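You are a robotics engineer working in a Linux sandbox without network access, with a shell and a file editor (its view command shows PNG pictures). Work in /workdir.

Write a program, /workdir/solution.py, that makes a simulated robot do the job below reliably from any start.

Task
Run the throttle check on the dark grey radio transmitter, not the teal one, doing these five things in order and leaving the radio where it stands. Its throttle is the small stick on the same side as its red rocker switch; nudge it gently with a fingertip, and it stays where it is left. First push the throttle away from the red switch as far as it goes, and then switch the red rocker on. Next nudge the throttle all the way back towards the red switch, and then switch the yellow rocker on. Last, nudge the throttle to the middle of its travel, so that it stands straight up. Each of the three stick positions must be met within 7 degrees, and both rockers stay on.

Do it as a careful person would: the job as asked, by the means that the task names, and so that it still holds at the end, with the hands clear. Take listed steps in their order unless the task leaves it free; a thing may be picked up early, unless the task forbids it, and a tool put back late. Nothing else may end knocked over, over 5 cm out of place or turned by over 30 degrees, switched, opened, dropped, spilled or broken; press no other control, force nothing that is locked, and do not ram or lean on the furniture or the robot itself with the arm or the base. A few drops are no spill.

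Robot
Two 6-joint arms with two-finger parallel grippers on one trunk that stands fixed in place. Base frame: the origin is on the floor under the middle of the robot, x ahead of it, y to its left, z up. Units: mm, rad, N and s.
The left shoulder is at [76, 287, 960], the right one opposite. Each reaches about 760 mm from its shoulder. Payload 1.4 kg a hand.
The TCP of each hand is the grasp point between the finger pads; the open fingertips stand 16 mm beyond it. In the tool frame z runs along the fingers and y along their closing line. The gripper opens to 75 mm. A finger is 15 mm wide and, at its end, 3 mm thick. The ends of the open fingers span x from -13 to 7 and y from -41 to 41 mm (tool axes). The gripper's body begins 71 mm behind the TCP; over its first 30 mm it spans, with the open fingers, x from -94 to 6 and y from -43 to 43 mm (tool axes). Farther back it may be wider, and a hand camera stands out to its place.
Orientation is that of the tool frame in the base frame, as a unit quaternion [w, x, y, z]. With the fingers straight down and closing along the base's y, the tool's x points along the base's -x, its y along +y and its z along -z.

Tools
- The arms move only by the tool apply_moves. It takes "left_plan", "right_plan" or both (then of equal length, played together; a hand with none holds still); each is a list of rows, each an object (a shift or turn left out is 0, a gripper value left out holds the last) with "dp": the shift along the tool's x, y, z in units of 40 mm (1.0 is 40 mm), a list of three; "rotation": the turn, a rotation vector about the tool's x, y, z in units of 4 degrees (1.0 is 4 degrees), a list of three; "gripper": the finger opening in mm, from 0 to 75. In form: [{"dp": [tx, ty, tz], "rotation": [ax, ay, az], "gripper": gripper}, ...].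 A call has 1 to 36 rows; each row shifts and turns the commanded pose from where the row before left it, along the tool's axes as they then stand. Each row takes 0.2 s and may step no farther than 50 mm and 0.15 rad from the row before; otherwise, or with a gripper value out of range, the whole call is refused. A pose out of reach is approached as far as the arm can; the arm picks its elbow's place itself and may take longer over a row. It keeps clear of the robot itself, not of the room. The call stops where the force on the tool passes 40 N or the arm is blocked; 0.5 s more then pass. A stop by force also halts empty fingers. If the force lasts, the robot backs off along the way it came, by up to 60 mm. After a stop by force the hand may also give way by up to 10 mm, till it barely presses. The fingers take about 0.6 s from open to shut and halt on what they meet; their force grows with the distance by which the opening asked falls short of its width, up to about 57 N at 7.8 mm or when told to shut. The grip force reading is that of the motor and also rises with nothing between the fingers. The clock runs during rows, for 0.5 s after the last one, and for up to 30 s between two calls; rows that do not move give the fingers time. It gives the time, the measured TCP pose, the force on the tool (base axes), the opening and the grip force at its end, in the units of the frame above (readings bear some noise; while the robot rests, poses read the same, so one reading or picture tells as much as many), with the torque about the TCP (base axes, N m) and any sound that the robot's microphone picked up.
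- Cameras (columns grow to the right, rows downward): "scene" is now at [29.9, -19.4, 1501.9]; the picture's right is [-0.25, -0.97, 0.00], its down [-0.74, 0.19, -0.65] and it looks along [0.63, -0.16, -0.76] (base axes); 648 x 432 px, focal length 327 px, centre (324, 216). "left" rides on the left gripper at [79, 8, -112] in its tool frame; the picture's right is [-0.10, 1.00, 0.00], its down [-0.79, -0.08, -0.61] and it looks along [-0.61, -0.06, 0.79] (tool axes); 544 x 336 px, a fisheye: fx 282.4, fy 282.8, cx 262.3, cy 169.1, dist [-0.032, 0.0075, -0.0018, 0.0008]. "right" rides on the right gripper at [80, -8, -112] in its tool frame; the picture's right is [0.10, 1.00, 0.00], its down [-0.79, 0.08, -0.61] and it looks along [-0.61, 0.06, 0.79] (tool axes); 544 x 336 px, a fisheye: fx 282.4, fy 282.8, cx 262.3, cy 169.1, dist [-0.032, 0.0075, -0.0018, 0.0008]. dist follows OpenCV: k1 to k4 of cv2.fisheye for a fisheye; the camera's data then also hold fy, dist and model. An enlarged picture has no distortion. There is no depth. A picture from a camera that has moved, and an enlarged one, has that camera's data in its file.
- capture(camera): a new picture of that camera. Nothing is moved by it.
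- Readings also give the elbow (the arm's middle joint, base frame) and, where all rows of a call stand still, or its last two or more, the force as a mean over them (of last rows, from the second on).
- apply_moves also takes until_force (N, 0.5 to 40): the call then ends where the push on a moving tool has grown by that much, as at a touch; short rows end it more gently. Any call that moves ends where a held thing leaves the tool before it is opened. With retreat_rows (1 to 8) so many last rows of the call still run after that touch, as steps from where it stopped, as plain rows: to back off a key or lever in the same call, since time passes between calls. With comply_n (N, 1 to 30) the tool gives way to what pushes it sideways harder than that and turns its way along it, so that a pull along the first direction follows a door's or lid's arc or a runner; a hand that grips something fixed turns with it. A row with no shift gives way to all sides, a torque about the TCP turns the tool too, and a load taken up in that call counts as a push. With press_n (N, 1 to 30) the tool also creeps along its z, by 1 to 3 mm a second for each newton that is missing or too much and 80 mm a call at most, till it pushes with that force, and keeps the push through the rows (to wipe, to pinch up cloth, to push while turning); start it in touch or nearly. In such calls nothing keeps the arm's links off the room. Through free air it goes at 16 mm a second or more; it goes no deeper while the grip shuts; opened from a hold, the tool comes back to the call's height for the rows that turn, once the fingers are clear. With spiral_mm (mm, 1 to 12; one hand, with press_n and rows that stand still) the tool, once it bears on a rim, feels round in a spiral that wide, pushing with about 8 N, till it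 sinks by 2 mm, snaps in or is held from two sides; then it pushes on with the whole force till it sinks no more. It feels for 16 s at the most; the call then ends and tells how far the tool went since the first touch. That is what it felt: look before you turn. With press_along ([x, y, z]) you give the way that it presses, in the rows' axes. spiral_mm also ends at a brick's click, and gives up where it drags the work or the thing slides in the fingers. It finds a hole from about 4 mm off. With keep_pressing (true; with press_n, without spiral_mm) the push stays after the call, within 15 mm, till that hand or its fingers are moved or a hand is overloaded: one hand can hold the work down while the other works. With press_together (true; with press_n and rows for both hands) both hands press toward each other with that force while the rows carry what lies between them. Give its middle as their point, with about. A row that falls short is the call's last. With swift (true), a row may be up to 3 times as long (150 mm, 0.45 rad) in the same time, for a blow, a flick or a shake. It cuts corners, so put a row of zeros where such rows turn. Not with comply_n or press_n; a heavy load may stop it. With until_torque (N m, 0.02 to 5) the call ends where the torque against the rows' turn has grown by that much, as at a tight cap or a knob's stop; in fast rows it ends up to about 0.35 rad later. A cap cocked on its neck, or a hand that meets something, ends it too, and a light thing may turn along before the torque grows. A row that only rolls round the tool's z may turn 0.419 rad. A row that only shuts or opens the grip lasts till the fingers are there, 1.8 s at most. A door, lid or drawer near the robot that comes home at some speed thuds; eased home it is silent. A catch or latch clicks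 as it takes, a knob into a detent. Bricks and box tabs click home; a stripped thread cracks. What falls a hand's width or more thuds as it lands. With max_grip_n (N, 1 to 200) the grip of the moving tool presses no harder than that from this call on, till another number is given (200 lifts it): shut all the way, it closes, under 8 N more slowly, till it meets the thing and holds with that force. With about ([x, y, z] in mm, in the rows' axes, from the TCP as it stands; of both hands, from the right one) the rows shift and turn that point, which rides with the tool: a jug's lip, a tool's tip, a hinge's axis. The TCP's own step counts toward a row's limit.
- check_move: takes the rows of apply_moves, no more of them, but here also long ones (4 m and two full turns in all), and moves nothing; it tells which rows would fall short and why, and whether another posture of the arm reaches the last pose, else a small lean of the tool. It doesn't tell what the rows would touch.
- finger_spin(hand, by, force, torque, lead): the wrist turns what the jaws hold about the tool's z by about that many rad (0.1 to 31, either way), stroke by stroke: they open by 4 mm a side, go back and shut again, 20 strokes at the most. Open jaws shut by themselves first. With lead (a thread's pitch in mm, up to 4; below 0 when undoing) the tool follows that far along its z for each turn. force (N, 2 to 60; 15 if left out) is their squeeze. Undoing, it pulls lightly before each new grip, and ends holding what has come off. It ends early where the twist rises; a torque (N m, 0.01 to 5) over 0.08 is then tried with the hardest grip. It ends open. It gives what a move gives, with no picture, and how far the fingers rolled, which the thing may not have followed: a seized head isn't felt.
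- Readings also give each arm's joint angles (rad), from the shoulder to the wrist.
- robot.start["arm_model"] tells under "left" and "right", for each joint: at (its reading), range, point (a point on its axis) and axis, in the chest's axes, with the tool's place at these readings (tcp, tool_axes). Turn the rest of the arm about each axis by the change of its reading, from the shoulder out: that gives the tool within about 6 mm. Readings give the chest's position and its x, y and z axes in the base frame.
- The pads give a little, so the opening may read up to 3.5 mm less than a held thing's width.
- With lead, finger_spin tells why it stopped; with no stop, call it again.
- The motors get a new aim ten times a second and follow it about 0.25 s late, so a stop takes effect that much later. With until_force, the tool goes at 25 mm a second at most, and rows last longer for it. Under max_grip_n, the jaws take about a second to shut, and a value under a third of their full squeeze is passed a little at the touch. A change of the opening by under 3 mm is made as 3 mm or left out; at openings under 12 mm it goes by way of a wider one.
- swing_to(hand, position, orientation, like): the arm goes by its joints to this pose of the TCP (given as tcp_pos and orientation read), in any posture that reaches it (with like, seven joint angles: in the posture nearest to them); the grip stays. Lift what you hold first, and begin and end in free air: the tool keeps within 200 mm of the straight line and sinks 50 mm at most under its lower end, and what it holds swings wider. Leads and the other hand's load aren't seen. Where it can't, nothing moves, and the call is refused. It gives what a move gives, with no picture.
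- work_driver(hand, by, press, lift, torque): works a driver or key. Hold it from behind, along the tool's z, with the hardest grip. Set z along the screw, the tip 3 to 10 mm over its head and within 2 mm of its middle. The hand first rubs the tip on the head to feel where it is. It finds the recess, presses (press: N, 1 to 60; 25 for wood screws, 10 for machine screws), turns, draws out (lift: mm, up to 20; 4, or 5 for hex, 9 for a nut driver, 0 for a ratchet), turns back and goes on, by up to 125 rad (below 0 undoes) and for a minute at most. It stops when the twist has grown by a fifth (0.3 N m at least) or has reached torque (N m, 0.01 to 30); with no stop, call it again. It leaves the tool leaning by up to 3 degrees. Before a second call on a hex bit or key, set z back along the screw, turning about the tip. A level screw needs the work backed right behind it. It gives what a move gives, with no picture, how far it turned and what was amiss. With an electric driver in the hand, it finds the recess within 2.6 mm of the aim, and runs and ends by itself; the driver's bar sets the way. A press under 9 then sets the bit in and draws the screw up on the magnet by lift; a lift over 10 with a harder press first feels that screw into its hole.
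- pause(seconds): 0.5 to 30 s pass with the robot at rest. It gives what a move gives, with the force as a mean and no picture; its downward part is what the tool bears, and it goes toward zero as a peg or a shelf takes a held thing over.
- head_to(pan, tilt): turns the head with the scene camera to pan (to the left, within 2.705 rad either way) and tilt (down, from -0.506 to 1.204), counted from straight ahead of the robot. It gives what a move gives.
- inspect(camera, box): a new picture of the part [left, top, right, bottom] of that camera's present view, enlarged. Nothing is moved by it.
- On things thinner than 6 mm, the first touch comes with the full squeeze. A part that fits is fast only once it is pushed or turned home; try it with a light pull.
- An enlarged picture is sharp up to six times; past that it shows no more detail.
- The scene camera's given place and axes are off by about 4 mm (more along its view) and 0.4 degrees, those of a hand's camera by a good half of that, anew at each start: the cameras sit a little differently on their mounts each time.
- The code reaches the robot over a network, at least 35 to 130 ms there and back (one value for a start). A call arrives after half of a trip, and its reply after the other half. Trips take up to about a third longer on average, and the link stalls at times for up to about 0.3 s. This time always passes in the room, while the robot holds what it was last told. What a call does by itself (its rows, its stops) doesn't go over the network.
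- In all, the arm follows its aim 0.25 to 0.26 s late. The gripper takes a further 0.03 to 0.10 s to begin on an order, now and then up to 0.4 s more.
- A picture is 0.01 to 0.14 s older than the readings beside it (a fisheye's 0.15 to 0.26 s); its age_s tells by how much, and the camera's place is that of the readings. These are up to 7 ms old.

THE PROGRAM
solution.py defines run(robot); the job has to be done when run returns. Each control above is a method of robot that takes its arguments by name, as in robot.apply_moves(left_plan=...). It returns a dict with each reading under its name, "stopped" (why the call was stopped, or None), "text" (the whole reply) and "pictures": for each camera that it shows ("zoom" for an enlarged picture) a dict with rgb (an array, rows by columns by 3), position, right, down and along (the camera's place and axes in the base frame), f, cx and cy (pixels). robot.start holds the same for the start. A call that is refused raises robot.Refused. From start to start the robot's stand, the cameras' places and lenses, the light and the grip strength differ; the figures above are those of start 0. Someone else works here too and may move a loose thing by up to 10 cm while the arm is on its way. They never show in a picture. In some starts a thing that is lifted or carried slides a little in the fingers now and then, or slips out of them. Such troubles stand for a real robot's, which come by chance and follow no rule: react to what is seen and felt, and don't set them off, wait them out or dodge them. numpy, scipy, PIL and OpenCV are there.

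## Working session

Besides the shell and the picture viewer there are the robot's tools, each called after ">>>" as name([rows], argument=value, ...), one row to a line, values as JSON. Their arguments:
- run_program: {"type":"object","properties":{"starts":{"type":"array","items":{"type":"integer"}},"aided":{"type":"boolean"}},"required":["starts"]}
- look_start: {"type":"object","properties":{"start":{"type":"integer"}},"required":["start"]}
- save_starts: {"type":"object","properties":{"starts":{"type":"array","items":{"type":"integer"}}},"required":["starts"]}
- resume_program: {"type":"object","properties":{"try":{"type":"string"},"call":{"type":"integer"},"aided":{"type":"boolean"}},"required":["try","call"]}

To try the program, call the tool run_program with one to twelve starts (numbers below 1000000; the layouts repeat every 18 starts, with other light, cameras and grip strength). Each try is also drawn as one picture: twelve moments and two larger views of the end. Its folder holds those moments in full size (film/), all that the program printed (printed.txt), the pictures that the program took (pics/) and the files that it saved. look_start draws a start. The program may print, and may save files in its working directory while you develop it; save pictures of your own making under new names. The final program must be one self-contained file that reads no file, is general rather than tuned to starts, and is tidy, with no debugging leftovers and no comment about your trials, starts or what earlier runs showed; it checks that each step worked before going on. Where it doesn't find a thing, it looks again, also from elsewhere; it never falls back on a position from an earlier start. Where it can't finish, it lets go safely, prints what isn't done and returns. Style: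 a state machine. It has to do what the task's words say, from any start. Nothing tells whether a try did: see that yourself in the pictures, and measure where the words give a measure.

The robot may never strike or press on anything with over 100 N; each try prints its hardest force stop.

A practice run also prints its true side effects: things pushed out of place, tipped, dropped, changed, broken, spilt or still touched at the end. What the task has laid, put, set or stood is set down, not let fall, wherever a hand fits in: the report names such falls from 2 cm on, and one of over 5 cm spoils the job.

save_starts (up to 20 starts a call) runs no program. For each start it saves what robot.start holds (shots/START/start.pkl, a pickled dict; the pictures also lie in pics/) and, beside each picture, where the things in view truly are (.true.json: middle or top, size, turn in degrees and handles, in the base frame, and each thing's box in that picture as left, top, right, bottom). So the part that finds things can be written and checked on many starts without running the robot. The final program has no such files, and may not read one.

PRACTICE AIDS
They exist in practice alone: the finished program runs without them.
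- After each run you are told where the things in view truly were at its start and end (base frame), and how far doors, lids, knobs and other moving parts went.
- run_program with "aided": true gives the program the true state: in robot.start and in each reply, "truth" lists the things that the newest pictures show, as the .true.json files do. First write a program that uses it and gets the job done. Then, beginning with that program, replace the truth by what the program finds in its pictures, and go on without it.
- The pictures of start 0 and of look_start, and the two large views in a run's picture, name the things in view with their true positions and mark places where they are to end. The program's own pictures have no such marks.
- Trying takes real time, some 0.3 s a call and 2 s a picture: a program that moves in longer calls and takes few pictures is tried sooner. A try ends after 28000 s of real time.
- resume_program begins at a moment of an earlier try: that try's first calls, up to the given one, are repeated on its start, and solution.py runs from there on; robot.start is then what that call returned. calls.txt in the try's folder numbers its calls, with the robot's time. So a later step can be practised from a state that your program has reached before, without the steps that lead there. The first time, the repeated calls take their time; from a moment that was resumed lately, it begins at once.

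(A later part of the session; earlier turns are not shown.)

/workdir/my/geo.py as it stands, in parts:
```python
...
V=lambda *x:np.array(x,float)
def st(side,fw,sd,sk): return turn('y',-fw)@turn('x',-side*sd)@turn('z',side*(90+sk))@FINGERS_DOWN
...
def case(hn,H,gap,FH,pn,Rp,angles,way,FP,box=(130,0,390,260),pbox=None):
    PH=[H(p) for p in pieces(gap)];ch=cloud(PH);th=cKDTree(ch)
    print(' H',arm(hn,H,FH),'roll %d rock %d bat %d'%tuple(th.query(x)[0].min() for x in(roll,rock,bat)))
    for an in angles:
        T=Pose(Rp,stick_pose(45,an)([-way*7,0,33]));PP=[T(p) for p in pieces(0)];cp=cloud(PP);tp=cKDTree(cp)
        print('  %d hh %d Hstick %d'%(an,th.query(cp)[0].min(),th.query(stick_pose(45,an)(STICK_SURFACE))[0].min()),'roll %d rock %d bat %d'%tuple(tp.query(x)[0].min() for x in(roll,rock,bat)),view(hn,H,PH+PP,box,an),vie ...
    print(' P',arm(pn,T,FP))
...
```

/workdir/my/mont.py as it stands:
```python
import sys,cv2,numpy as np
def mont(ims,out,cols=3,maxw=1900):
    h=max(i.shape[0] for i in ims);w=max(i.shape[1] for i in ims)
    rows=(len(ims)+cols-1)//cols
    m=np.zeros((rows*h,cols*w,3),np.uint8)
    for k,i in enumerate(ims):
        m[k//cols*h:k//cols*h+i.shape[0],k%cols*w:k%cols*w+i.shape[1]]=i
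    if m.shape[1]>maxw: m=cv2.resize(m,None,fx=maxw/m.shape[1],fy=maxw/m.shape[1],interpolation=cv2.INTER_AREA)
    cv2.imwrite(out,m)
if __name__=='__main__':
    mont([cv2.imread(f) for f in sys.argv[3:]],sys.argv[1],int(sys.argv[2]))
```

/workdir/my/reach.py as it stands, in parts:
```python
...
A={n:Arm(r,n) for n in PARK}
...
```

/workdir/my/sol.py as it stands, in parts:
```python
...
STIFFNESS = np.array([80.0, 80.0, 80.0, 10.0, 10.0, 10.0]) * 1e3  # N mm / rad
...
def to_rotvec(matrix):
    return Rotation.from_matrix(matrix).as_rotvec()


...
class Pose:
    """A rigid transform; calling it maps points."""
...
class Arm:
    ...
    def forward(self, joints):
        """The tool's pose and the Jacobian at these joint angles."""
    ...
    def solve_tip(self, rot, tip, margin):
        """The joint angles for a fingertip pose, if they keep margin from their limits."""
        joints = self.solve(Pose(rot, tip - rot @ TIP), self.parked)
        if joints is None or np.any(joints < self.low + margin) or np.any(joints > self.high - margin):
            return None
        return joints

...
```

```bash
cd /workdir && sed -n 365,830p my/sol.py
```

```text
# -------------------------------------------------------------------- arms

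class Arm:
    """One arm, commanded joint by joint so that each joint's friction is allowed for."""

    def __init__(self, robot, name):
        self.robot, self.name = robot, name
        model = robot.start["arm_model"][name]
        chest = Pose(np.transpose(robot.start["chest axes"]), robot.start["chest position"])
        self.zero = np.array(model["at"])[JOINTS]
        self.low, self.high = np.array(model["range"])[JOINTS].T
        self.points = chest(np.array(model["point"])[JOINTS])
        self.axes = np.array(model["axis"])[JOINTS] @ chest.rot.T
        tool_rot = from_rotvec(to_rotvec(np.transpose(model["tool_axes"])))
        self.tool_at_zero = chest @ Pose(tool_rot, model["tcp"])
        self.parked = self.solve(Pose(FINGERS_DOWN, PARK[name]), self.zero)
        self.read(robot.start)
        self.aim = self.joints.copy()
        self.bias = np.zeros(6)

    def forward(self, joints):
        """The tool's pose and the Jacobian at these joint angles."""
        chain, points, axes = Pose(np.eye(3), np.zeros(3)), [], []
        turns = from_rotvec(self.axes * (joints - self.zero)[:, None])
        for point, axis, rot in zip(self.points, self.axes, turns):
            points.append(chain(point))
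            axes.append(chain.rot @ axis)
            chain = chain @ Pose(rot, point - rot @ point)
        tool = chain @ self.tool_at_zero
        return tool, np.hstack([np.cross(axes, tool.pos - np.array(points)), axes]).T

    def solve(self, goal, joints):
        """The joint angles near the given ones that put the tool at goal, or None."""
        weights = np.array([1.0, 1.0, 1.0, 200.0, 200.0, 200.0])
        for _ in range(25):
            tool, jacobian = self.forward(joints)
            error = np.append(goal.pos - tool.pos, to_rotvec(goal.rot @ tool.rot.T)) * weights
            if np.linalg.norm(error) < 0.01:
                return joints
            jacobian = jacobian * weights[:, None]
            step = np.linalg.solve(jacobian.T @ jacobian + 25 * np.eye(6), jacobian.T @ error)
            joints = joints + step / max(1.0, np.abs(step).max() / 0.5)
        return None

    def solve_tip(self, rot, tip, margin):
        """The joint angles for a fingertip pose, if they keep margin from their limits."""
        joints = self.solve(Pose(rot, tip - rot @ TIP), self.parked)
        if joints is None or np.any(joints < self.low + margin) or np.any(joints > self.high - margin):
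            return None
        return joints

    def tip_jacobian(self):
        tool, jacobian = self.forward(self.joints)
        return jacobian[:3] + np.cross(jacobian[3:].T, tool.rot @ TIP).T

    def read(self, reply):
        w, x, y, z = reply[self.name + "_orientation"]
        self.tool = Pose(Rotation.from_quat([x, y, z, w]).as_matrix(), reply[self.name + "_tcp_pos"])
        self.gap = reply[self.name + "_finger_gap"]
        rounded = np.array(reply[self.name + "_joint angles"])[JOINTS]
        exact = self.solve(self.tool, rounded)
        self.joints = rounded if exact is None else exact

    def command(self, aims, gripper=None):
        """Plays one row for each joint aim and lets the arm settle; gives why it stopped."""
        poses = [self.forward(aim)[0] for aim in [self.aim, *aims, aims[-1]]]
        steps = [before.inverse() @ after for before, after in zip(poses, poses[1:])]
        rows = [{"dp": (step.pos / 40).tolist(),
                 "rotation": (np.degrees(to_rotvec(step.rot)) / 4).tolist()} for step in steps]
        if gripper is not None:
            rows[0]["gripper"] = gripper
        for first in range(0, len(rows), 36):
            reply = self.robot.apply_moves(**{self.name + "_plan": rows[first:first + 36]})
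            self.read(reply)
            if reply["stopped"]:
                self.aim, self.bias = self.joints.copy(), np.zeros(6)
                return reply["stopped"]
        self.aim = aims[-1]
        return None

    def ramp(self, start, end, row_mm):
        """Joint aims from start to end, in rows of at most about row_mm."""
        poses = [self.forward(joints)[0] for joints in np.linspace(start, end, 9)]
        steps = [before.inverse() @ after for before, after in zip(poses, poses[1:])]
        size = max(max(np.linalg.norm(step.pos) / row_mm, np.linalg.norm(to_rotvec(step.rot)) / 0.11)
                   for step in steps)
        return list(np.linspace(start, end, int(size * len(steps)) + 2)[1:])

    def move(self, goal, row_mm):
        """Goes to these joint angles; each joint that moves first takes up its friction lag."""
        moving = np.abs(goal - self.joints) > 7e-4
        lead = self.bias + np.sign(goal - self.joints) * FRICTION_LAG
        taut = np.where(moving, self.joints + lead, self.aim)
        end = np.where(moving, goal + lead, self.aim)
        stopped = self.command(self.ramp(self.aim, taut, 20) + self.ramp(taut, end, row_mm))
        if stopped:
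            raise Setback(f"the {self.name} arm was stopped: {stopped}")
        miss = np.where(moving, goal - self.joints, 0.0)
        self.bias += miss - 0.8 * np.clip(miss, -0.012, 0.012)

    def shift(self, offset, rot, row_mm):
        """Moves the fingertip by offset (base axes) with the whole arm."""
        goal = self.solve_tip(rot, self.tool(TIP) + offset, JOINT_MARGIN / 3)
        if goal is None:
            raise Setback(f"the {self.name} arm does not reach far enough")
        self.move(goal, row_mm)

    def fine_goal(self, offset):
        """Joint angles for a small, exact shift of the fingertip: mostly by the wrist."""
        jacobian, goal = self.tip_jacobian(), self.joints.copy()
        if offset[2]:
            goal[FINE_JOINTS] += np.linalg.lstsq(jacobian[:, FINE_JOINTS], offset, rcond=None)[0]
        else:
            wrist = FINE_JOINTS[1:]
            goal[wrist] += np.linalg.lstsq(jacobian[:2, wrist], offset[:2], rcond=None)[0]
        return goal

    def press(self, gap, force):
        """Lowers the fingertip by gap, bears down with about this force and lets up again."""
        rest = self.aim
        travel = self.fine_goal(np.array([0.0, 0.0, -gap])) - self.joints
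        bend = self.tip_jacobian().T @ [0.0, 0.0, -force] / STIFFNESS
        touch = self.joints + travel + self.bias + np.sign(travel) * FRICTION_LAG
        full = self.joints + travel + self.bias + bend + np.clip(bend, -FRICTION_LAG, FRICTION_LAG)
        stopped = self.command(self.ramp(rest, touch, 4) + self.ramp(touch, full, 8))
        stopped = stopped or self.command(self.ramp(full, touch, 12))
        if stopped:
            raise Setback(f"the press was stopped: {stopped}")

    def grip(self, opening):
        if abs(self.gap - opening) > 2:
            self.command([self.aim] * 3, gripper=opening)


class Finger:
    """An arm's shut fingers as one fingertip, steered over the face by its camera."""

    def __init__(self, robot, name):
        self.robot, self.arm = robot, Arm(robot, name)
        self.tip_in_camera = None
        self.at_work = False
        self.half = 0  # the sign of y on the half of the face in view, or 0 for all of it
        self.radio = self.stance = None  # the face and the hand's rotation, base frame
        self.picture = self.face = None  # the last picture and the face as it appears there
        self.tip = None  # the fingertip's pose in the face frame

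    def snap(self):
        return Picture(self.robot.inspect(camera=self.arm.name, box=HAND_BOX)["pictures"]["zoom"])

    def calibrate(self, goal):
        """On the way to goal, finds where the fingertip lies before the camera."""
        self.arm.grip(75)
        start, errors = self.arm.joints, []
        for share in (0.6, 0.7, 0.8, 0.9, 0.5, 0.4, 0.3, 0.2, 0.1):
            self.arm.move(start + share * (goal - start), 35)
            picture, tool = self.snap(), self.arm.tool
            error = mount_error(picture, tool, self.arm.gap)
            if error is None:
                continue
            alike = [other for other in errors if np.linalg.norm(other - error) < 1.5]
            if alike:
                tip = Pose(np.eye(3), TIP + np.mean([error, *alike], axis=0))
                self.tip_in_camera = picture.pose.inverse() @ tool @ tip
                return
            errors.append(error)
        raise Setback(f"the {self.arm.name} fingertips are not clearly seen")

    def arrive(self, radio, stance, place):
        """Brings the fingertip through free air to a place well above the face."""
        self.radio, self.stance = radio, stance
        goal = self.arm.solve_tip(stance, radio(place), 0.0)
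        if self.tip_in_camera is None:
            self.calibrate(goal)
        self.arm.grip(0)
        self.at_work, self.face = True, None
        self.arm.move(goal, 25)
        self.look()

    def look(self):
        """Finds the face, and the fingertip on it, in a new picture."""
        height = self.radio.pos[2]
        for _ in range(2):
            picture = self.snap()
            face = find_face(picture, (height - 60, height + 60), self.face, self.half)
            if face is not None:
                break
        else:
            raise Setback("the hand camera does not see the radio")
        tip = face.inverse() @ picture.pose @ self.tip_in_camera
        before, leeway = (self.face, 12.0) if self.face else (self.radio, 35.0)
        jump = np.linalg.norm(face(tip.pos) - before(tip.pos))
        twist = np.degrees(to_rotvec(face.rot @ self.radio.rot.T)[2])
        if jump > leeway or abs(twist) > 12:
            raise Setback("the radio has been moved")
        self.picture, self.face, self.tip = picture, face, tip

    def step(self, offset, row_mm=6.0):
        """Shifts the fingertip by offset (face axes), by the wrist if it is small, and looks."""
        offset = self.radio.rot @ offset
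        goal = self.arm.fine_goal(offset)
        strayed = np.linalg.norm(to_rotvec(self.arm.forward(goal)[0].rot @ self.stance.T))
        within = np.all(goal > self.arm.low + 0.04) and np.all(goal < self.arm.high - 0.04)
        if np.abs(offset).max() < 7 and strayed < 0.22 and within:
            self.arm.move(goal, 2.0)
        else:
            self.arm.shift(offset, self.stance, row_mm)
        self.look()

    def sweep(self, place, row_mm):
        """Carries the fingertip to a place on the face with the whole arm, and looks."""
        self.arm.shift(self.radio.rot @ (place - self.tip.pos), self.stance, row_mm)
        self.look()

    def settle(self, place, tolerance):
        """Steers the fingertip till it is seen within tolerance (x, y, z) of a place."""
        for _ in range(10):
            error = place - self.tip.pos
            if np.all(np.abs(error) <= tolerance):
                return
            if abs(error[2]) <= tolerance[2] and np.abs(error).max() < 7:
                error[2] = 0.0
            self.step(error)
        raise Setback("the fingertip does not settle in its place")

    def withdraw(self):
        """Lifts the hand off the radio and parks it out of the head camera's way."""
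        if self.at_work:
            self.at_work = False
            rise = max(0.0, self.radio.pos[2] + HOVER_Z - self.arm.tool(TIP)[2])
            above = self.arm.solve_tip(self.stance, self.arm.tool(TIP) + [0, 0, rise], 0.0)
            if rise > 10 and above is not None:
                self.arm.move(above, 12)
        if np.abs(self.arm.joints - self.arm.parked).max() > 0.05:
            self.arm.move(self.arm.parked, 35)


# ----------------------------------------------------------- state machine

class State(Enum):
    SURVEY = auto()
    THROTTLE_AWAY = auto()
    RED_ON = auto()
    THROTTLE_BACK = auto()
    YELLOW_ON = auto()
    THROTTLE_MIDDLE = auto()
    FINAL_CHECK = auto()
    GIVE_UP = auto()
    END = auto()


STEPS = {State.THROTTLE_AWAY: "throttle pushed away from the red switch",
         State.RED_ON: "red rocker switched on",
         State.THROTTLE_BACK: "throttle nudged back towards the red switch",
         State.YELLOW_ON: "yellow rocker switched on",
         State.THROTTLE_MIDDLE: "throttle nudged to the middle",
         State.FINAL_CHECK: "last look with the hands clear"}


class ThrottleCheck:
    def __init__(self, robot):
        self.robot = robot
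        self.fingers = [Finger(robot, name) for name in PARK]
        self.radio = self.side = self.overview = None
        self.to_do = list(STEPS)
        self.setbacks = 0

    def run(self):
        handlers = {State.SURVEY: self.survey,
                    State.THROTTLE_AWAY: lambda: self.set_throttle(STICK_TRAVEL),
                    State.RED_ON: lambda: self.switch_on(self.side * ROCKER_Y),
                    State.THROTTLE_BACK: lambda: self.set_throttle(-STICK_TRAVEL),
                    State.YELLOW_ON: lambda: self.switch_on(-self.side * ROCKER_Y),
                    State.THROTTLE_MIDDLE: lambda: self.set_throttle(0.0),
                    State.FINAL_CHECK: self.final_check,
                    State.GIVE_UP: self.give_up}
        state = State.SURVEY
        while state is not State.END:
            try:
                state = handlers[state]()
            except (Setback, self.robot.Refused) as trouble:
                print(f"{state.name}: {trouble}")
                self.setbacks += 1
                state = State.SURVEY if self.setbacks <= MAX_SETBACKS else State.GIVE_UP

    def step_done(self, angle):
        print(f"done: {STEPS[self.to_do.pop(0)]} ({angle:+.1f} degrees)")
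        return self.to_do[0] if self.to_do else State.END

    def survey(self):
        """Parks both hands and finds the dark grey radio with the head camera."""
        for finger in self.fingers:
            finger.withdraw()
        for pan, tilt in HEAD_VIEWS:
            self.robot.head_to(pan=pan, tilt=tilt)
            for picture in self.close_ups():
                face = find_face(picture, (500, 1000))
                if face is not None:
                    heading = np.degrees(np.arctan2(face.rot[1, 0], face.rot[0, 0]))
                    self.radio = Pose(turn("z", heading), face.pos)
                    self.side, self.overview = red_side(picture, face), (picture, face)
                    return self.to_do[0]
        raise Setback("the dark grey radio is not in sight")

    def close_ups(self):
        """Enlarged pictures of each place where a red and a yellow patch lie side by side."""
        def enlarged(middle, width):
            half = size * min(width / size[0], 1.0) / 2
            middle = np.clip(middle, half, size - half)
            box = [int(round(edge)) for edge in (*(middle - half), *(middle + half))]
            return Picture(self.robot.inspect(camera="scene", box=box)["pictures"]["zoom"])

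        wide = Picture(self.robot.capture(camera="scene")["pictures"]["scene"])
        size = np.array(wide.grey.shape[::-1], float)
        rockers = np.array([(ROCKER_X, y, ROCKER_TOP_Z) for y in (ROCKER_Y, -ROCKER_Y)])
        for closer in (False, True):
            view = enlarged(size / 2, size[0] / 2) if closer else wide
            spots = colour_spots(view, 5)
            guesses = [level_pose(view, pair, rockers)
                       for pair in itertools.product(spots["red"], spots["yellow"])]
            guesses = [guess for guess in guesses if guess is not None
                       and 600 < guess.pos[2] < 950 and np.linalg.norm(guess.pos[:2]) < 950]
            guesses.sort(key=lambda guess: (not is_dark_grey(view, guess), abs(guess.pos[1])))
            for guess in guesses[:5]:
                ends = wide.project(guess(rockers))
                yield enlarged(ends.mean(axis=0), 3.4 * np.linalg.norm(ends[0] - ends[1]))

    def take_stance(self, y, places, best_sideways, best_forward):
        """Brings a fingertip to places[0], leaning as near to the best as reaches all places.

        The fingers close along the face's x, so that their flat sides face the way
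        the stick travels, and the camera looks across the face.
        """
        options = []
        for side, sideways, forward, skew in itertools.product(
                (1, -1), (best_sideways, 5), range(-40, 50, 5), range(-30, 31, 10)):
            across_face = side * y < 0
            if across_face and sideways > 5:
                continue
            cost = (abs(forward - best_forward) + 0.7 * abs(sideways - best_sideways)
                    + skew ** 2 / 40 + 20 * across_face)
            options.append((cost, side, sideways, forward, skew))
        for _, side, sideways, forward, skew in sorted(options):
            stance = (self.radio.rot @ turn("y", -forward) @ turn("x", -side * sideways)
                      @ turn("z", side * (90 + skew)) @ FINGERS_DOWN)
            for finger in self.fingers:
                if all(finger.arm.solve_tip(stance, self.radio(place), JOINT_MARGIN) is not None
                       for place in places):
                    for other in self.fingers:
                        if other is not finger:
                            other.withdraw()
                    finger.arrive(self.radio, stance, places[0])
                    return finger
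        raise Setback("the radio is out of reach")

    @staticmethod
    def read_control(finger, reader, x, y):
        """Reads a control's angle from above, from elsewhere if the fingers hide it."""
        outward = -np.sign(finger.tip.rot[1, 0])
        for dx, dy in ((0, 15), (-20, 30), (20, 30), (0, 45)):
            place = np.array([x + dx, y + outward * dy, HOVER_Z])
            if np.abs(place - finger.tip.pos).max() > 10:
                finger.sweep(place, 12)
            angle = reader(finger.picture, finger.face, y)
            if angle is not None:
                return angle
        raise Setback("the control cannot be made out")

    def set_throttle(self, goal):
        y = self.side * STICK_Y
        places = [(0, y + 15 * self.side, HOVER_Z), (30, y, 45), (-30, y, 45), (-30, y, 15)]
        finger = self.take_stance(y, places, 20, -5 if goal < 0 else 10)
        angle = self.read_control(finger, stick_angle, 0, y)
        for _ in range(4):
            if abs(angle - goal) > STICK_TOLERANCE:
                self.nudge(finger, y, angle, goal)
                angle = self.read_control(finger, stick_angle, 0, y)
        if abs(angle - goal) > STICK_TOLERANCE:
            raise Setback(f"the throttle stands at {angle:.0f} degrees instead of {goal:.0f}")
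        return self.step_done(angle)

    @staticmethod
    def nudge(finger, y, angle, goal):
        """Lowers the fingertip beside the knob, eases the stick to goal and lifts off."""
        def meets(lean, tip_y, tip_z):
            return touch_x(stick_pose(y, lean), finger.tip.rot, tip_y, tip_z, way)

        way = np.sign(goal - angle)
        lane = y + 3.0 * finger.tip.rot[1, 0]
        low = stroke_z(angle, way)
        beside = [meets(angle, lane, z) for z in np.arange(low - 3, 34, 2.0)]
        x = way * (min(way * touch for touch in beside if touch is not None) - 7.0)
        finger.settle(np.array([x, lane, 42.0]), (2.0, 2.5, 4.0))
        finger.sweep(np.array([x, lane, 26.0]), 5)
        finger.settle(np.array([x, lane, low]), (3.0, 2.5, 2.5))

        slip = 0.0  # how much farther the fingertip has to go than its shape suggests
        for _ in range(20):
            tip = finger.tip.pos
            end = meets(goal, tip[1], tip[2])
            if end is None or abs(tip[1] - lane) > 6:
                break
            left = way * (end - tip[0]) + slip
            if left > 6.5:
                stride = min(7.0, left - 4.0)
                height = stroke_z(angle + way * 1.5 * stride, way)
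                finger.sweep(np.array([tip[0] + way * stride, lane, height]), 2.5)
            elif left > -2.0:
                finger.step(np.array([way * np.clip(left, 0.7, 3.0), 0.0, 0.0]), 2.0)
            else:
                break
            seen = stick_angle(finger.picture, finger.face, y)
            if seen is None:
                if way * (end - finger.tip.pos[0]) + slip < 0.5:
                    break
                continue
            touch = meets(seen, *finger.tip.pos[1:])
            if way * (seen - angle) > 0.9 and touch is not None:
                slip = np.clip(way * (finger.tip.pos[0] - touch), -3.0, 3.0)
            angle = seen
            if way * (goal - angle) < 0.7:
                break

        finger.step(np.array([-way * 4.0, 0.0, 0.0]), 2.0)
        finger.sweep(np.array([finger.tip.pos[0] - way * 3.0, lane, 48.0]), 8)

    def switch_on(self, y):
        """Presses the rocker's marked end, harder each time, till it is seen to be on."""
        above = np.array([ROCKER_X - PRESS_LEVER, y, ROCKER_TOP_Z + 4.5])
        hover = np.array([above[0], y + 15 * np.sign(y), HOVER_Z])
        finger = self.take_stance(y, [hover, above], -5, 0)
        angle = self.read_control(finger, rocker_angle, above[0], y)
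        for force in PRESS_FORCES:
            if angle < 2:
                finger.settle(above + [0, 0, 8], (3.0, 3.0, 4.0))
                finger.settle(above, (0.8, 1.5, 1.8))
                finger.arm.press(finger.tip.pos[2] - ROCKER_TOP_Z, force)
                finger.arm.shift(np.array([0.0, 0.0, 35.0]), finger.stance, 8)
                finger.look()
                angle = self.read_control(finger, rocker_angle, above[0], y)
        if angle < 2:
            raise Setback("the rocker is still off")
        return self.step_done(angle)

    def final_check(self):
        """With the hands parked, makes sure that the throttle still stands upright."""
        self.survey()
        angle = stick_angle(*self.overview, self.side * STICK_Y)
        if angle is None or abs(angle) > STICK_TOLERANCE + 1.5:
            self.to_do.insert(0, State.THROTTLE_MIDDLE)
            raise Setback("the throttle is not seen upright")
        return self.step_done(angle)

    def give_up(self):
        for finger in self.fingers:
            try:
                finger.withdraw()
            except (Setback, self.robot.Refused) as trouble:
                print(f"the {finger.arm.name} hand is not parked: {trouble}")
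        print("not done: " + "; ".join(STEPS[state] for state in self.to_do))
        return State.END


def run(robot):
    ThrottleCheck(robot).run()
```

```bash
cd /workdir && cat my/exp13.py && echo ------- && cat my/dev.py && echo ------ && cat my/geo.py && echo ----- && cat my/two.py && echo ----- && cat my/reach.py
```

```text
def _exp(t):
    t.survey();L,R=t.fingers
    V=lambda *x:np.array(x,float)
    a=R.arm;b=L.arm;L.half=1
    def plant(st,p):
        R.arrive(t.radio,st,V(p[0],p[1]-5,58))
        R.settle(V(*p,20),(3,3,4));R.settle(V(*p,9),(2,2,2.5))
        travel=a.fine_goal(V(0,0,-(R.tip.pos[2]-2.5)))-a.joints
        base=a.joints+travel+a.bias
        a.command(a.ramp(a.aim,base+np.sign(travel)*FRICTION_LAG,4));return base,a.tip_jacobian()
    base,Jt=plant(t.radio.rot@turn('y',-28)@turn('x',33)@FINGERS_DOWN,(-28,18))
    def hold(F,C=0):
        bend=Jt.T@[C,0,-F]/STIFFNESS
        return base+bend+np.clip(bend,-FRICTION_LAG,FRICTION_LAG)
    a.command(a.ramp(a.aim,hold(26),12))
    def both(ends):
        n=max(len(m.ramp(m.aim,e,5)) for m,e in ends.items());plans={}
        for m,e in ends.items():
            poses=[m.forward(q)[0] for q in [*np.linspace(m.aim,e,n+1),e]]
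            steps=[p.inverse()@q for p,q in zip(poses,poses[1:])]
            plans[m.name+'_plan']=[{"dp":(s.pos/40).tolist(),"rotation":(np.degrees(to_rotvec(s.rot))/4).tolist()} for s in steps]
        r=t.robot.apply_moves(**plans)
        for m,e in ends.items(): m.read(r);m.aim=m.joints.copy() if r['stopped'] else e
        if r['stopped']: raise Setback(r['stopped'])
    def push(d,F):
        J=b.tip_jacobian();dq=np.zeros(6);idx=[1,3,4]
        dq[idx]=np.linalg.solve(J[:,idx],d)
        both({b:b.joints+dq+b.bias+np.sign(dq)*FRICTION_LAG+J.T@[F,0,0]/STIFFNESS,a:hold(26,-.85*F)});L.look()
    def stroke(way,x,z):
        L.settle(V(x,41,44),(2,2.5,4));L.sweep(V(x,41,z+6),5);L.settle(V(x,41,z),(3,2.5,2.))
        F=0;o=L.face.pos
        for i in range(30):
            p=L.tip.pos;e=V(0,41,z)-p
            push([way*3,.5*e[1],.5*e[2]],way*F)
            s=stick_angle(L.picture,L.face,45)
            if F>7: print('%.0f:%.1f'%(F,s or 99),end=' ')
            F=max(0,F+0.55*(3-way*(L.tip.pos[0]-p[0])))
            if s and way*s>22 or F>27 or np.linalg.norm(L.face.pos-o)>14+F/2: break
        print(L.tip.pos.round(),(L.face.pos-o).round())
        push([0,0,0],0)
        L.step(V(-way*5,0,0));L.sweep(L.tip.pos+[-way*3,0,25],8)
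    try:
        L.arrive(t.radio,t.radio.rot@turn('y',-8)@turn('x',-35)@turn('z',80)@FINGERS_DOWN,V(0,60,58))
        stroke(-1,9,21.)
    except Setback as e: print(e)
    L.withdraw();a.command(a.ramp(a.aim,a.joints+a.bias,15));R.withdraw()
    if t.radio.pos[1]<-30:
        base,Jt=plant(t.radio.rot@turn('y',-50)@turn('x',10)@FINGERS_DOWN,(-28,0))
        for N in range(18,34,2):
            s=a.command(a.ramp(a.aim,hold(N),12))
            if s: print(N,s[:60]);break
            d=a.tool.inverse()@a.forward(a.aim)[0]
            print(N,((a.aim-a.joints)*1e3).round(),np.linalg.norm(d.pos).round(),np.linalg.norm(to_rotvec(d.rot)).round(2))
        a.command(a.ramp(a.aim,a.joints+a.bias,15));R.withdraw()
ThrottleCheck.run=_exp
-------


# ---- practice wrapper
import pickle as _pk
_LOG=[]
class _Rec:
    def __init__(s,r): s._r=r;s.start=r.start;s.Refused=r.Refused
    def __getattr__(s,n):
        def f(**k):
            o=getattr(s._r,n)(**k);_LOG.append((n,k,o));return o
        return f
_look=Finger.look
def _l(s):
    _look(s);_LOG.append(('look',s.arm.name,dict(face=(s.face.rot,s.face.pos),tip=(s.tip.rot,s.tip.pos))))
Finger.look=_l
_cmd=Arm.command
_F={}
def _c(s,aims,gripper=None):
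    import sys
    q0=s.joints;r=_cmd(s,aims,gripper);who=sys._getframe(1).f_code.co_name+'/'+sys._getframe(2).f_code.co_name
    _LOG.append(('cmd',s.name,dict(who=who,q0=q0,q=s.joints,aim=aims[-1],bias=s.bias.copy(),goal=sys._getframe(1).f_locals.get('goal'),J=s.forward(s.joints)[1])))
    if who.startswith('press') and PRESSLOOK: _F[s.name].look()
    return r
Arm.command=_c
PRESSLOOK=True
def run(robot):
    try:
        t=ThrottleCheck(_Rec(robot));_F.update({f.arm.name:f for f in t.fingers});t.run()
    finally: _pk.dump(_LOG,open('log.pkl','wb'))
------
from reach import *
from scipy.spatial import cKDTree,ConvexHull
V=lambda *x:np.array(x,float)
def st(side,fw,sd,sk): return turn('y',-fw)@turn('x',-side*sd)@turn('z',side*(90+sk))@FINGERS_DOWN
def pieces(gap):
    S=[(0,-5.5,2.2),(18,-25,5),(45,-52,15),(68,-92,18)];P=[]
    for g in (1,-1):
        for a,b in zip(S,S[1:]): P.append([(x,g*(gap/2+y),-s) for s,x0,t in(a,b) for x in(x0,5.5) for y in(0,t)])
    box=lambda x,y,s:[(i,j,-k) for k in s for i in x for j in y]
    return [np.array(p,float) for p in P+[box((-94,6),(-55,55),(68,87)),box((-94,6),(-43,43),(87,190)),box((0,70),(-15,15),(140,155)),box((58,104),(-28,28),(132,160))]]
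def cloud(P):
    t=np.linspace(0,1,12);a,b,c=[g.ravel()[:,None] for g in np.meshgrid(t,t,t)]
    return np.vstack([sum(p[4*i+2*j+k]*(a if i else 1-a)*(b if j else 1-b)*(c if k else 1-c) for i in(0,1) for j in(0,1) for k in(0,1)) for p in P])
def hidden(eye,pts,P):
    t=np.linspace(.03,.93,120)[:,None,None];R=pts+(eye-pts)*t;h=np.zeros(len(pts),bool)
    for p in P:
        E=ConvexHull(p).equations;h|=((R@E[:,:3].T+E[:,3]).max(-1)<0).any(0)
    return h
def view(name,T,P,box,angle):
    s=1 if name=='left' else -1
    C=T@Pose(np.array([[-.1*s,1,0],[-.79,-.08*s,-.61],[-.61,-.06*s,.79]]).T,V(79,8*s,-128))
    cap=stick_pose(45,angle)(circle(16)*4+[0,0,39.3]);pts=np.vstack([EDGE_POINTS,cap])
    l=C.inverse()(pts);r=np.linalg.norm(l[:,:2],axis=1,keepdims=True);px=V(262,169)+282*l[:,:2]/r*np.arctan2(r,l[:,2:])
    iv=((px>V(*box[:2])+6)&(px<V(*box[2:])-6)).all(1);v=iv&~hidden(C.pos,pts,P)
    return '%s in%d ringT%d ringR%d disp%d pan%d cap%d'%(name[0],iv[:-16].sum(),v[:80].sum(),v[80:160].sum(),v[160:216].sum(),v[216:272].sum(),v[272:].sum())
roll=stick_pose(-45,0)(STICK_SURFACE)
rock=np.array([(x,y*s,9) for x in range(-63,-36,2) for y in range(44,61,2) for s in(1,-1)]+[(4+x,y,4) for x in(-5,0,5) for y in(-5,0,5)])
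bat=np.array([(x,y,z) for x in list(range(-110,-35,5))+list(range(30,105,5)) for y in range(183,220,5) for z in(6,-5,-15)])
def err(a,q,aim):
    d=a.forward(q)[0].inverse()@a.forward(aim)[0];return 'w%s a%.2f'%(((aim-q)[3:5]*1e3).round().astype(int),np.linalg.norm(to_rotvec(d.rot)))
def arm(name,T,F):
    a=A[name];o=[]
    for org in ([542,0,778],[492,-50,778],[492,0,778]):
        q=a.solve_tip(T.rot,V(*org)+T.pos,-.5)
        if q is None: o.append('none');continue
        a.joints=q;aim=q+a.tip_jacobian().T@F/STIFFNESS
        o.append('el%.2f j4 %.2f j6 %.2f'%(min(q[2],aim[2]),aim[3],max(q[5],aim[5]))+(' '+err(a,q,aim) if org[0]>500 else ''))
    return ' | '.join(o)
def case(hn,H,gap,FH,pn,Rp,angles,way,FP,box=(130,0,390,260),pbox=None):
    PH=[H(p) for p in pieces(gap)];ch=cloud(PH);th=cKDTree(ch)
    print(' H',arm(hn,H,FH),'roll %d rock %d bat %d'%tuple(th.query(x)[0].min() for x in(roll,rock,bat)))
    for an in angles:
        T=Pose(Rp,stick_pose(45,an)([-way*7,0,33]));PP=[T(p) for p in pieces(0)];cp=cloud(PP);tp=cKDTree(cp)
        print('  %d hh %d Hstick %d'%(an,th.query(cp)[0].min(),th.query(stick_pose(45,an)(STICK_SURFACE))[0].min()),'roll %d rock %d bat %d'%tuple(tp.query(x)[0].min() for x in(roll,rock,bat)),view(hn,H,PH+PP,box,an),view(pn,T,PH+PP,pbox or box,an))
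    print(' P',arm(pn,T,FP))
if __name__=='__main__':
    B=(100,20,424,336)
    for fw,sd,sk in [(50,0,-20),(50,15,-15),(40,15,-12)]:
        print('away',fw,sd,sk);case('left',Pose(st(1,-10,30,-4),V(8,54,-3)),66,V(-21,0,-15),'right',st(-1,fw,sd,sk),(26,-26),1,V(25,0,8),B)
    for fw in (2,14):
        print('back',fw);case('right',Pose(st(-1,18,18,-10),V(-57,32,-7)),58,V(23,0,-22),'left',st(1,fw,38,-8),(-26,26),-1,V(-25,0,4),B)
-----
import sys,pickle
from rep import *
L=pickle.load(open(sys.argv[1]+'/log.pkl','rb'));a,b=int(sys.argv[2]),int(sys.argv[3])
for i,(n,k,o) in enumerate(L):
    if n=='inspect': pic=o
    if n=='apply_moves': mv=o
    if n=='look' and a<=i<=b:
        T=[t for t in pic.get('truth') or [] if t['name']=='radio transmitter' and abs(t['centre'][1]-o['face'][1][1])<130]
        print(i,k[0],o['tip'][1],f(truth(pic,'radio throttle stick',o['face'][1])),f(truth(pic,'radio roll stick',o['face'][1])),np.round(mv['left_force']),np.round(mv['right_force']),[(t['centre'],t['yaw'],t['tilt']) for t in T[:1]])
-----
import pickle
from sol import *
np.set_printoptions(precision=2,suppress=True,linewidth=200)
class R: pass
r=R();r.start=pickle.load(open('../shots/0/start.pkl','rb'))
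A={n:Arm(r,n) for n in PARK}
if __name__=='__main__':
  print(A['right'].low,A['right'].high)
  for org in ([542,0,778],[492,-50,778]):
    for fw,sd,z in [(10,30,0),(20,30,0),(0,30,0),(20,30,20),(20,45,-80),(20,30,-30),(30,30,0)]:
        st=turn('y',-fw)@turn('x',sd)@turn('z',z)@FINGERS_DOWN
        a=A['right'];q=a.solve_tip(st,np.array(org)+[-24,-5,3.],0.0)
        if q is None: print(org,fw,sd,z,None);continue
        a.joints=q;print(org,fw,sd,z,q,a.tip_jacobian().T@[0,0,-30]/1e3)
```

View /workdir/start0/pics/000_scene.png

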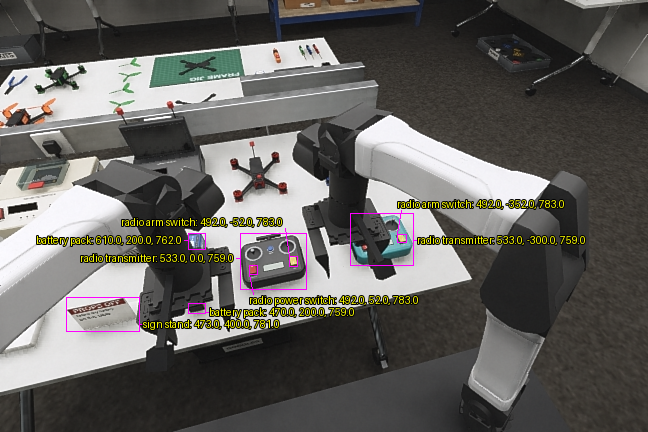

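```bash
cd /workdir/my && cat > srch.py <<'E'
from geo import *
ORG=([542,0,778],[492,-50,778],[492,0,778])
def cap(name,T,wr):
    """largest F for which wrench list wr(F)=[(point,force)] stays inside the caps"""
    a=A[name];o=[]
    for org in ORG:
        q=a.solve_tip(T.rot,V(*org)+T.pos,0.0)
        if q is None: o.append('--');continue
        tool,J=a.forward(q);why=''
        for F in np.arange(5,40.1,.5):
            W=sum(np.append(f,np.cross(V(*org)+p-tool.pos,f)) for p,f in wr(F))
            b=J.T@W/STIFFNESS;aim=q+b
            an=np.linalg.norm(to_rotvec(tool.rot.T@a.forward(aim)[0].rot))
            why='a' if an>.68 else '4' if abs(b[3])>.43 else '5' if abs(b).max()>.47 else 'L%d'%np.argmax((aim>a.high-.02)|(aim<a.low+.02)) if ((aim>a.high-.02)|(aim<a.low+.02)).any() else ''
            if why: break
        o.append('%4.1f%s el%.2f j6%.2f'%(F,why,q[2],q[5]))
    return ' | '.join(o)
if __name__=='__main__':
  print(A['left'].low,A['left'].high)
  for fw,sd,sk in [(-10,30,-4),(-6,30,0),(-4,30,4),(-2,30,8),(0,30,12),(-6,24,0),(-2,24,10),(-6,34,0),(-2,34,8),(3,34,16)]:
    R=st(1,fw,sd,sk);H=Pose(R,V(7,54,-2));top=H([0,35,0]);br=H([0,-35,0])
    print((fw,sd,sk),'d',(top-br).round(),cap('left',H,lambda F:[(top,V(0,0,-5-.35*F)),(br,V(-.85*F,0,0))]))
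  for fw,sd,sk in [(50,0,-20),(50,15,-15),(58,0,-15),(58,15,-15),(58,-15,-15),(50,-15,-20),(40,15,-12),(20,18,-12),(58,0,-35)]:
    R=st(-1,fw,sd,sk);T=Pose(R,V(-20,45,20))
    print((fw,sd,sk),'edge',R[:,0].round(2),cap('right',T,lambda F:[(T.pos,F*V(1,0,.1))]))
E
python3 srch.py
```

```text
[-2.58 -1.54  0.03 -1.54  0.03 -2.06] [3.02 2.06 3.05 1.54 3.11 2.06]
(-10, 30, -4) d [-69.   4.  10.] 15.0L3 el0.49 j61.76 | 26.54 el1.07 j61.90 | 27.5a el1.16 j61.78
(-6, 30, 0) d [-70.   0.   7.] 26.04 el0.82 j61.83 | 25.04 el1.22 j61.98 | 26.04 el1.30 j61.86
(-4, 30, 4) d [-69.  -4.   7.] 25.04 el0.94 j61.91 | 24.54 el1.29 j62.05 | 25.04 el1.38 j61.94
(-2, 30, 8) d [-69.  -8.   7.] 24.04 el1.05 j61.98 | -- | 24.04 el1.45 j62.01
(0, 30, 12) d [-68. -13.   7.] 23.54 el1.14 j62.06 | -- | --
(-6, 24, 0) d [-70.   0.   7.] 21.0L3 el0.71 j61.85 | 24.54 el1.13 j61.99 | 24.54 el1.24 j61.88
(-2, 24, 10) d [-69. -11.   7.] 23.04 el1.00 j62.03 | -- | --
(-6, 34, 0) d [-70.   0.   7.] 27.04 el0.87 j61.83 | 26.04 el1.26 j61.97 | 27.04 el1.33 j61.85
(-2, 34, 8) d [-69.  -8.   8.] 25.04 el1.08 j61.97 | -- | 25.04 el1.47 j62.00
(3, 34, 16) d [-68. -16.   7.] -- | -- | --
(50, 0, -20) edge [-0.22  0.94 -0.26] 25.5a el1.72 j61.75 | 25.5a el2.09 j61.74 | 26.0a el1.90 j61.83
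(50, 15, -15) edge [-0.36  0.93 -0.04] 25.0a el1.88 j61.72 | 25.0a el2.23 j61.70 | 25.5a el2.08 j61.77
(58, 0, -15) edge [-0.14  0.97 -0.22] 28.0a el1.84 j61.78 | 28.5a el2.19 j61.78 | 29.0a el2.01 j61.85
(58, 15, -15) edge [-0.35  0.93 -0.09] 27.0a el1.97 j61.66 | 27.5a el2.30 j61.64 | 27.5a el2.15 j61.70
(58, -15, -15) edge [ 0.07  0.93 -0.35] 12.0L5 el1.57 j62.01 |  6.5L5 el1.96 j62.02 | --
(50, -15, -20) edge [-0.03  0.91 -0.42] 24.0L5 el1.42 j61.96 | 21.5L5 el1.84 j61.97 | --
(40, 15, -12) edge [-0.32  0.94  0.06] 23.5a el1.75 j61.82 | 23.5a el2.11 j61.80 | 23.5a el1.96 j61.88
(20, 18, -12) edge [-0.3   0.93  0.21] 21.54 el1.38 j61.86 | 21.04 el1.79 j61.83 | 22.5a el1.65 j61.92
(58, 0, -35) edge [-0.3   0.82 -0.49] 28.0a el1.79 j61.43 | 28.0a el2.15 j61.43 | 28.5a el1.96 j61.50
```

```bash
cd /workdir/my && cat > s2.py <<'E'
from srch import *
import geo
geo.arm=lambda *a:''
B=(100,20,424,336)
for c,p in [((7,55,-2),(56,8,-15)),((7,55,-2),(54,12,-17))]:
    print('away',c,p);case('left',Pose(st(1,-7,32,-1),V(*c)),67,0,'right',st(-1,*p),(26,0,-26),1,0,B)
for h in [(18,18,-14),(14,18,-10),(16,14,-14),(20,22,-18)]:
    R=st(-1,*h);H=Pose(R,V(-56,34,-5));top=H([0,30,0]);br=H([0,-30,0])
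    print(h,top.round(),br.round(),cap('right',H,lambda F:[(top,V(0,0,-6-.45*F)),(br,V(.85*F,0,0))]))
    case('right',H,57,0,'left',st(1,8,38,-8),(-26,),-1,0,B)
for p in [(2,38,-8),(8,38,-8),(14,38,-8),(0,34,-4),(-5,34,-4)]:
  for x in (22,-8):
    R=st(1,*p);T=Pose(R,V(x,41,20))
    print(p,x,'n',R[:,1].round(2),cap('left',T,lambda F:[(T.pos+[0,4,7],F*V(-1,0,.0))]))
E
python3 s2.py
```

```text
away (7, 55, -2) (56, 8, -15)
 H  roll 95 rock 8 bat 7
  26 hh 20 Hstick 27 roll 32 rock 17 bat 89 l in142 ringT57 ringR0 disp0 pan23 cap16 r in258 ringT42 ringR30 disp29 pan19 cap13
  0 hh 15 Hstick 23 roll 44 rock 20 bat 96 l in142 ringT66 ringR0 disp0 pan22 cap16 r in272 ringT43 ringR34 disp35 pan18 cap16
  -26 hh 7 Hstick 12 roll 53 rock 12 bat 99 l in142 ringT80 ringR0 disp3 pan22 cap16 r in272 ringT36 ringR11 disp37 pan15 cap14
 P 
away (7, 55, -2) (54, 12, -17)
 H  roll 95 rock 8 bat 7
  26 hh 22 Hstick 27 roll 27 rock 17 bat 102 l in142 ringT58 ringR0 disp0 pan24 cap16 r in257 ringT48 ringR26 disp31 pan19 cap12
  0 hh 16 Hstick 23 roll 38 rock 18 bat 109 l in142 ringT66 ringR0 disp0 pan23 cap16 r in272 ringT48 ringR31 disp35 pan20 cap15
  -26 hh 7 Hstick 12 roll 47 rock 12 bat 112 l in142 ringT80 ringR0 disp0 pan22 cap16 r in272 ringT37 ringR9 disp37 pan16 cap12
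 P 
(18, 18, -14) [-29.  41.   6.] [-83.  27. -16.] 36.55 el1.58 j61.85 | 37.05 el1.96 j61.81 | 35.55 el1.83 j61.91
 H  roll 17 rock 4 bat 137
  -26 hh 20 Hstick 11 roll 81 rock 30 bat 16 r in272 ringT42 ringR0 disp42 pan23 cap16 l in191 ringT60 ringR24 disp22 pan28 cap16
 P 
(14, 18, -10) [-28.  39.   4.] [-84.  29. -14.] 36.55 el1.51 j61.92 | 37.55 el1.90 j61.88 | 23.0L5 el1.77 j61.98
 H  roll 12 rock 5 bat 139
  -26 hh 15 Hstick 9 roll 81 rock 30 bat 16 r in272 ringT44 ringR0 disp40 pan24 cap16 l in191 ringT60 ringR19 disp29 pan29 cap16
 P 
(16, 14, -14) [-29.  41.   5.] [-83.  27. -15.] 38.55 el1.49 j61.87 | 39.5a el1.89 j61.83 | 37.55 el1.74 j61.93
 H  roll 21 rock 4 bat 137
  -26 hh 17 Hstick 10 roll 81 rock 30 bat 16 r in272 ringT41 ringR2 disp42 pan25 cap16 l in191 ringT60 ringR20 disp20 pan28 cap16
 P 
(20, 22, -18) [-30.  43.   8.] [-82.  25. -18.] 34.55 el1.64 j61.76 | 35.05 el2.01 j61.72 | 33.55 el1.88 j61.81
 H  roll 15 rock 2 bat 135
  -26 hh 21 Hstick 12 roll 81 rock 30 bat 16 r in272 ringT41 ringR0 disp40 pan23 cap16 l in191 ringT60 ringR26 disp22 pan29 cap16
 P 
(2, 38, -8) 22 n [-0.99  0.11 -0.12] 24.54 el0.95 j61.70 | 25.54 el1.31 j61.85 | 24.54 el1.38 j61.73
(2, 38, -8) -8 n [-0.99  0.11 -0.12] 24.54 el1.23 j61.72 | 26.04 el1.52 j61.88 | 24.54 el1.58 j61.75
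(8, 38, -8) 22 n [-0.97  0.11 -0.22] 25.04 el1.14 j61.70 | 26.04 el1.44 j61.85 | 25.04 el1.51 j61.73
(8, 38, -8) -8 n [-0.97  0.11 -0.22] 25.04 el1.38 j61.72 | 26.54 el1.63 j61.87 | 25.04 el1.69 j61.75
(14, 38, -8) 22 n [-0.94  0.11 -0.32] 25.54 el1.29 j61.70 | 26.54 el1.56 j61.84 | 25.54 el1.63 j61.73
(14, 38, -8) -8 n [-0.94  0.11 -0.32] 25.54 el1.50 j61.71 | 27.04 el1.73 j61.86 | 26.04 el1.80 j61.75
(0, 34, -4) 22 n [-1.    0.06 -0.04] 23.04 el0.86 j61.78 | 24.04 el1.25 j61.92 | 23.54 el1.33 j61.81
(0, 34, -4) -8 n [-1.    0.06 -0.04] 23.54 el1.17 j61.80 | 24.54 el1.46 j61.95 | 23.54 el1.53 j61.83
(-5, 34, -4) 22 n [-1.    0.06  0.05] 19.5L3 el0.59 j61.78 | 24.04 el1.11 j61.92 | 23.54 el1.19 j61.80
(-5, 34, -4) -8 n [-1.    0.06  0.05] 23.54 el1.01 j61.79 | 24.54 el1.34 j61.95 | 23.54 el1.42 j61.82
```

```bash
cd /workdir && cp my/sol.py my/sol_single.py && ls runs | tail -12 && for r in runs/013* runs/014* runs/015*; do head -c 500 $r/printed.txt; echo; done; python3 - <<'E'
import pickle,glob
L=pickle.load(open(sorted(glob.glob('/workdir/runs/013*/log.pkl'))[0],'rb'))
for n,k,o in L:
    if n=='inspect' and k['camera']!='scene': print(k,o['pictures']['zoom']['rgb'].shape,o['pictures']['zoom']['f']);break
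E
cat my/rep.py my/show.py
```

```text
008_start0
009_start0
010_start0
011_start0
012_start0
012_start1
013_start0
013_start1
013_start2
014_start1
015_start1
016_start1
8:-13.6 10:-13.6 12:-13.6 13:-13.8 15:-13.8 17:-13.8 18:-14.0 20:-14.2 21:-19.0 22:-24.4 [-7. 42. 21.] [-11.  -6.  -3.]

8:-13.6 9:-13.6 11:-13.8 12:-14.2 14:-14.6 15:-14.6 17:-14.6 18:-14.8 20:-15.0 the radio has been moved
Traceback (most recent call last):
  File "solution.py", line 856, in run
    t=ThrottleCheck(_Rec(robot));_F.update({f.arm.name:f for f in t.fingers});t.run()
                   
8:-13.6 10:-14.0 11:-21.2 11:-24.0 [-5. 42. 20.] [-5. -3.  1.]

22 [ -6. 103.  71. 396. -78. -85.] 168.0 0.63 [-0.4, 0.4, 19.3]
24 [ -6. 105.  76. 435. -79. -88.] 181.0 0.67 [1.2, 1.9, 19.0]
26 stopped in row 3 (right hand): the arm was blocked (hand on something 

Traceback (most recent call last):
  File "solution.py", line 856, in run
    t=ThrottleCheck(_Rec(robot));_F.update({f.arm.name:f for f in t.fingers});t.run()
                                                                              ~~~~~^^
  File "solution.py", line 863, in _e
{'camera': 'right', 'box': [130, 0, 390, 260]} (544, 544, 3) 462.3
import sys,pickle
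from sol import *
np.set_printoptions(precision=1,suppress=True,linewidth=200)
def truth(o,name,near):
    T=o.get('truth') or []
    T=T['things'] if isinstance(T,dict) else T
    T=[t for t in T if t['name']==name and np.linalg.norm(np.array(t['centre'])-near)<130]
    return T[0]['now'] if T else None
f=lambda v:'  -  ' if v is None else '%5.1f'%v
if __name__=='__main__':
  L=pickle.load(open(sys.argv[1]+'/log.pkl','rb'));s=''
  for i,(n,k,o) in enumerate(L):
    if n=='inspect': pic=o
    if n=='apply_moves': mv=o
    if n=='cmd':
        s=o['who']
        if o['goal'] is not None: s+=' miss '+str(o['J'][:3]@(o['q']-o['goal']))
        if s.startswith('press'): s+=' F%s tau%s aim-q%s %s'%(mv[k+'_force'],(o['J'].T@np.r_[np.array(mv[k+'_force'])/1e3,mv[k+'_moment']]).round(2).tolist(),((o['aim']-o['q'])*1e3).round(),[l for l in mv['text'].split('\n') if 'sound' in l or 'heard' in l or 'click' in l])
    if n=='look':
        P=Picture(pic['pictures']['zoom']);F=Pose(*o['face']);tip=o['tip'][1]
        if tip[0]>-45: m='stick '+f(stick_angle(P,F,45))+f(truth(pic,'radio throttle stick',F.pos))
        else: m='rock  '+f(rocker_angle(P,F,52*np.sign(tip[1])))+f(truth(pic,'radio power switch' if tip[1]>0 else 'radio arm switch',F.pos))
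        print(i,k[0],tip,m,s)
import sys,pickle
from mont import mont
L=pickle.load(open(sys.argv[1]+'/log.pkl','rb'))
ims=[]
for i in map(int,sys.argv[3:]):
    while L[i][0] not in('inspect','capture'): i-=1
    ims.append(list(L[i][2]['pictures'].values())[0]['rgb'][:432,:,::-1])
mont(ims,'/workdir/my/m.png',int(sys.argv[2]),1650)
```

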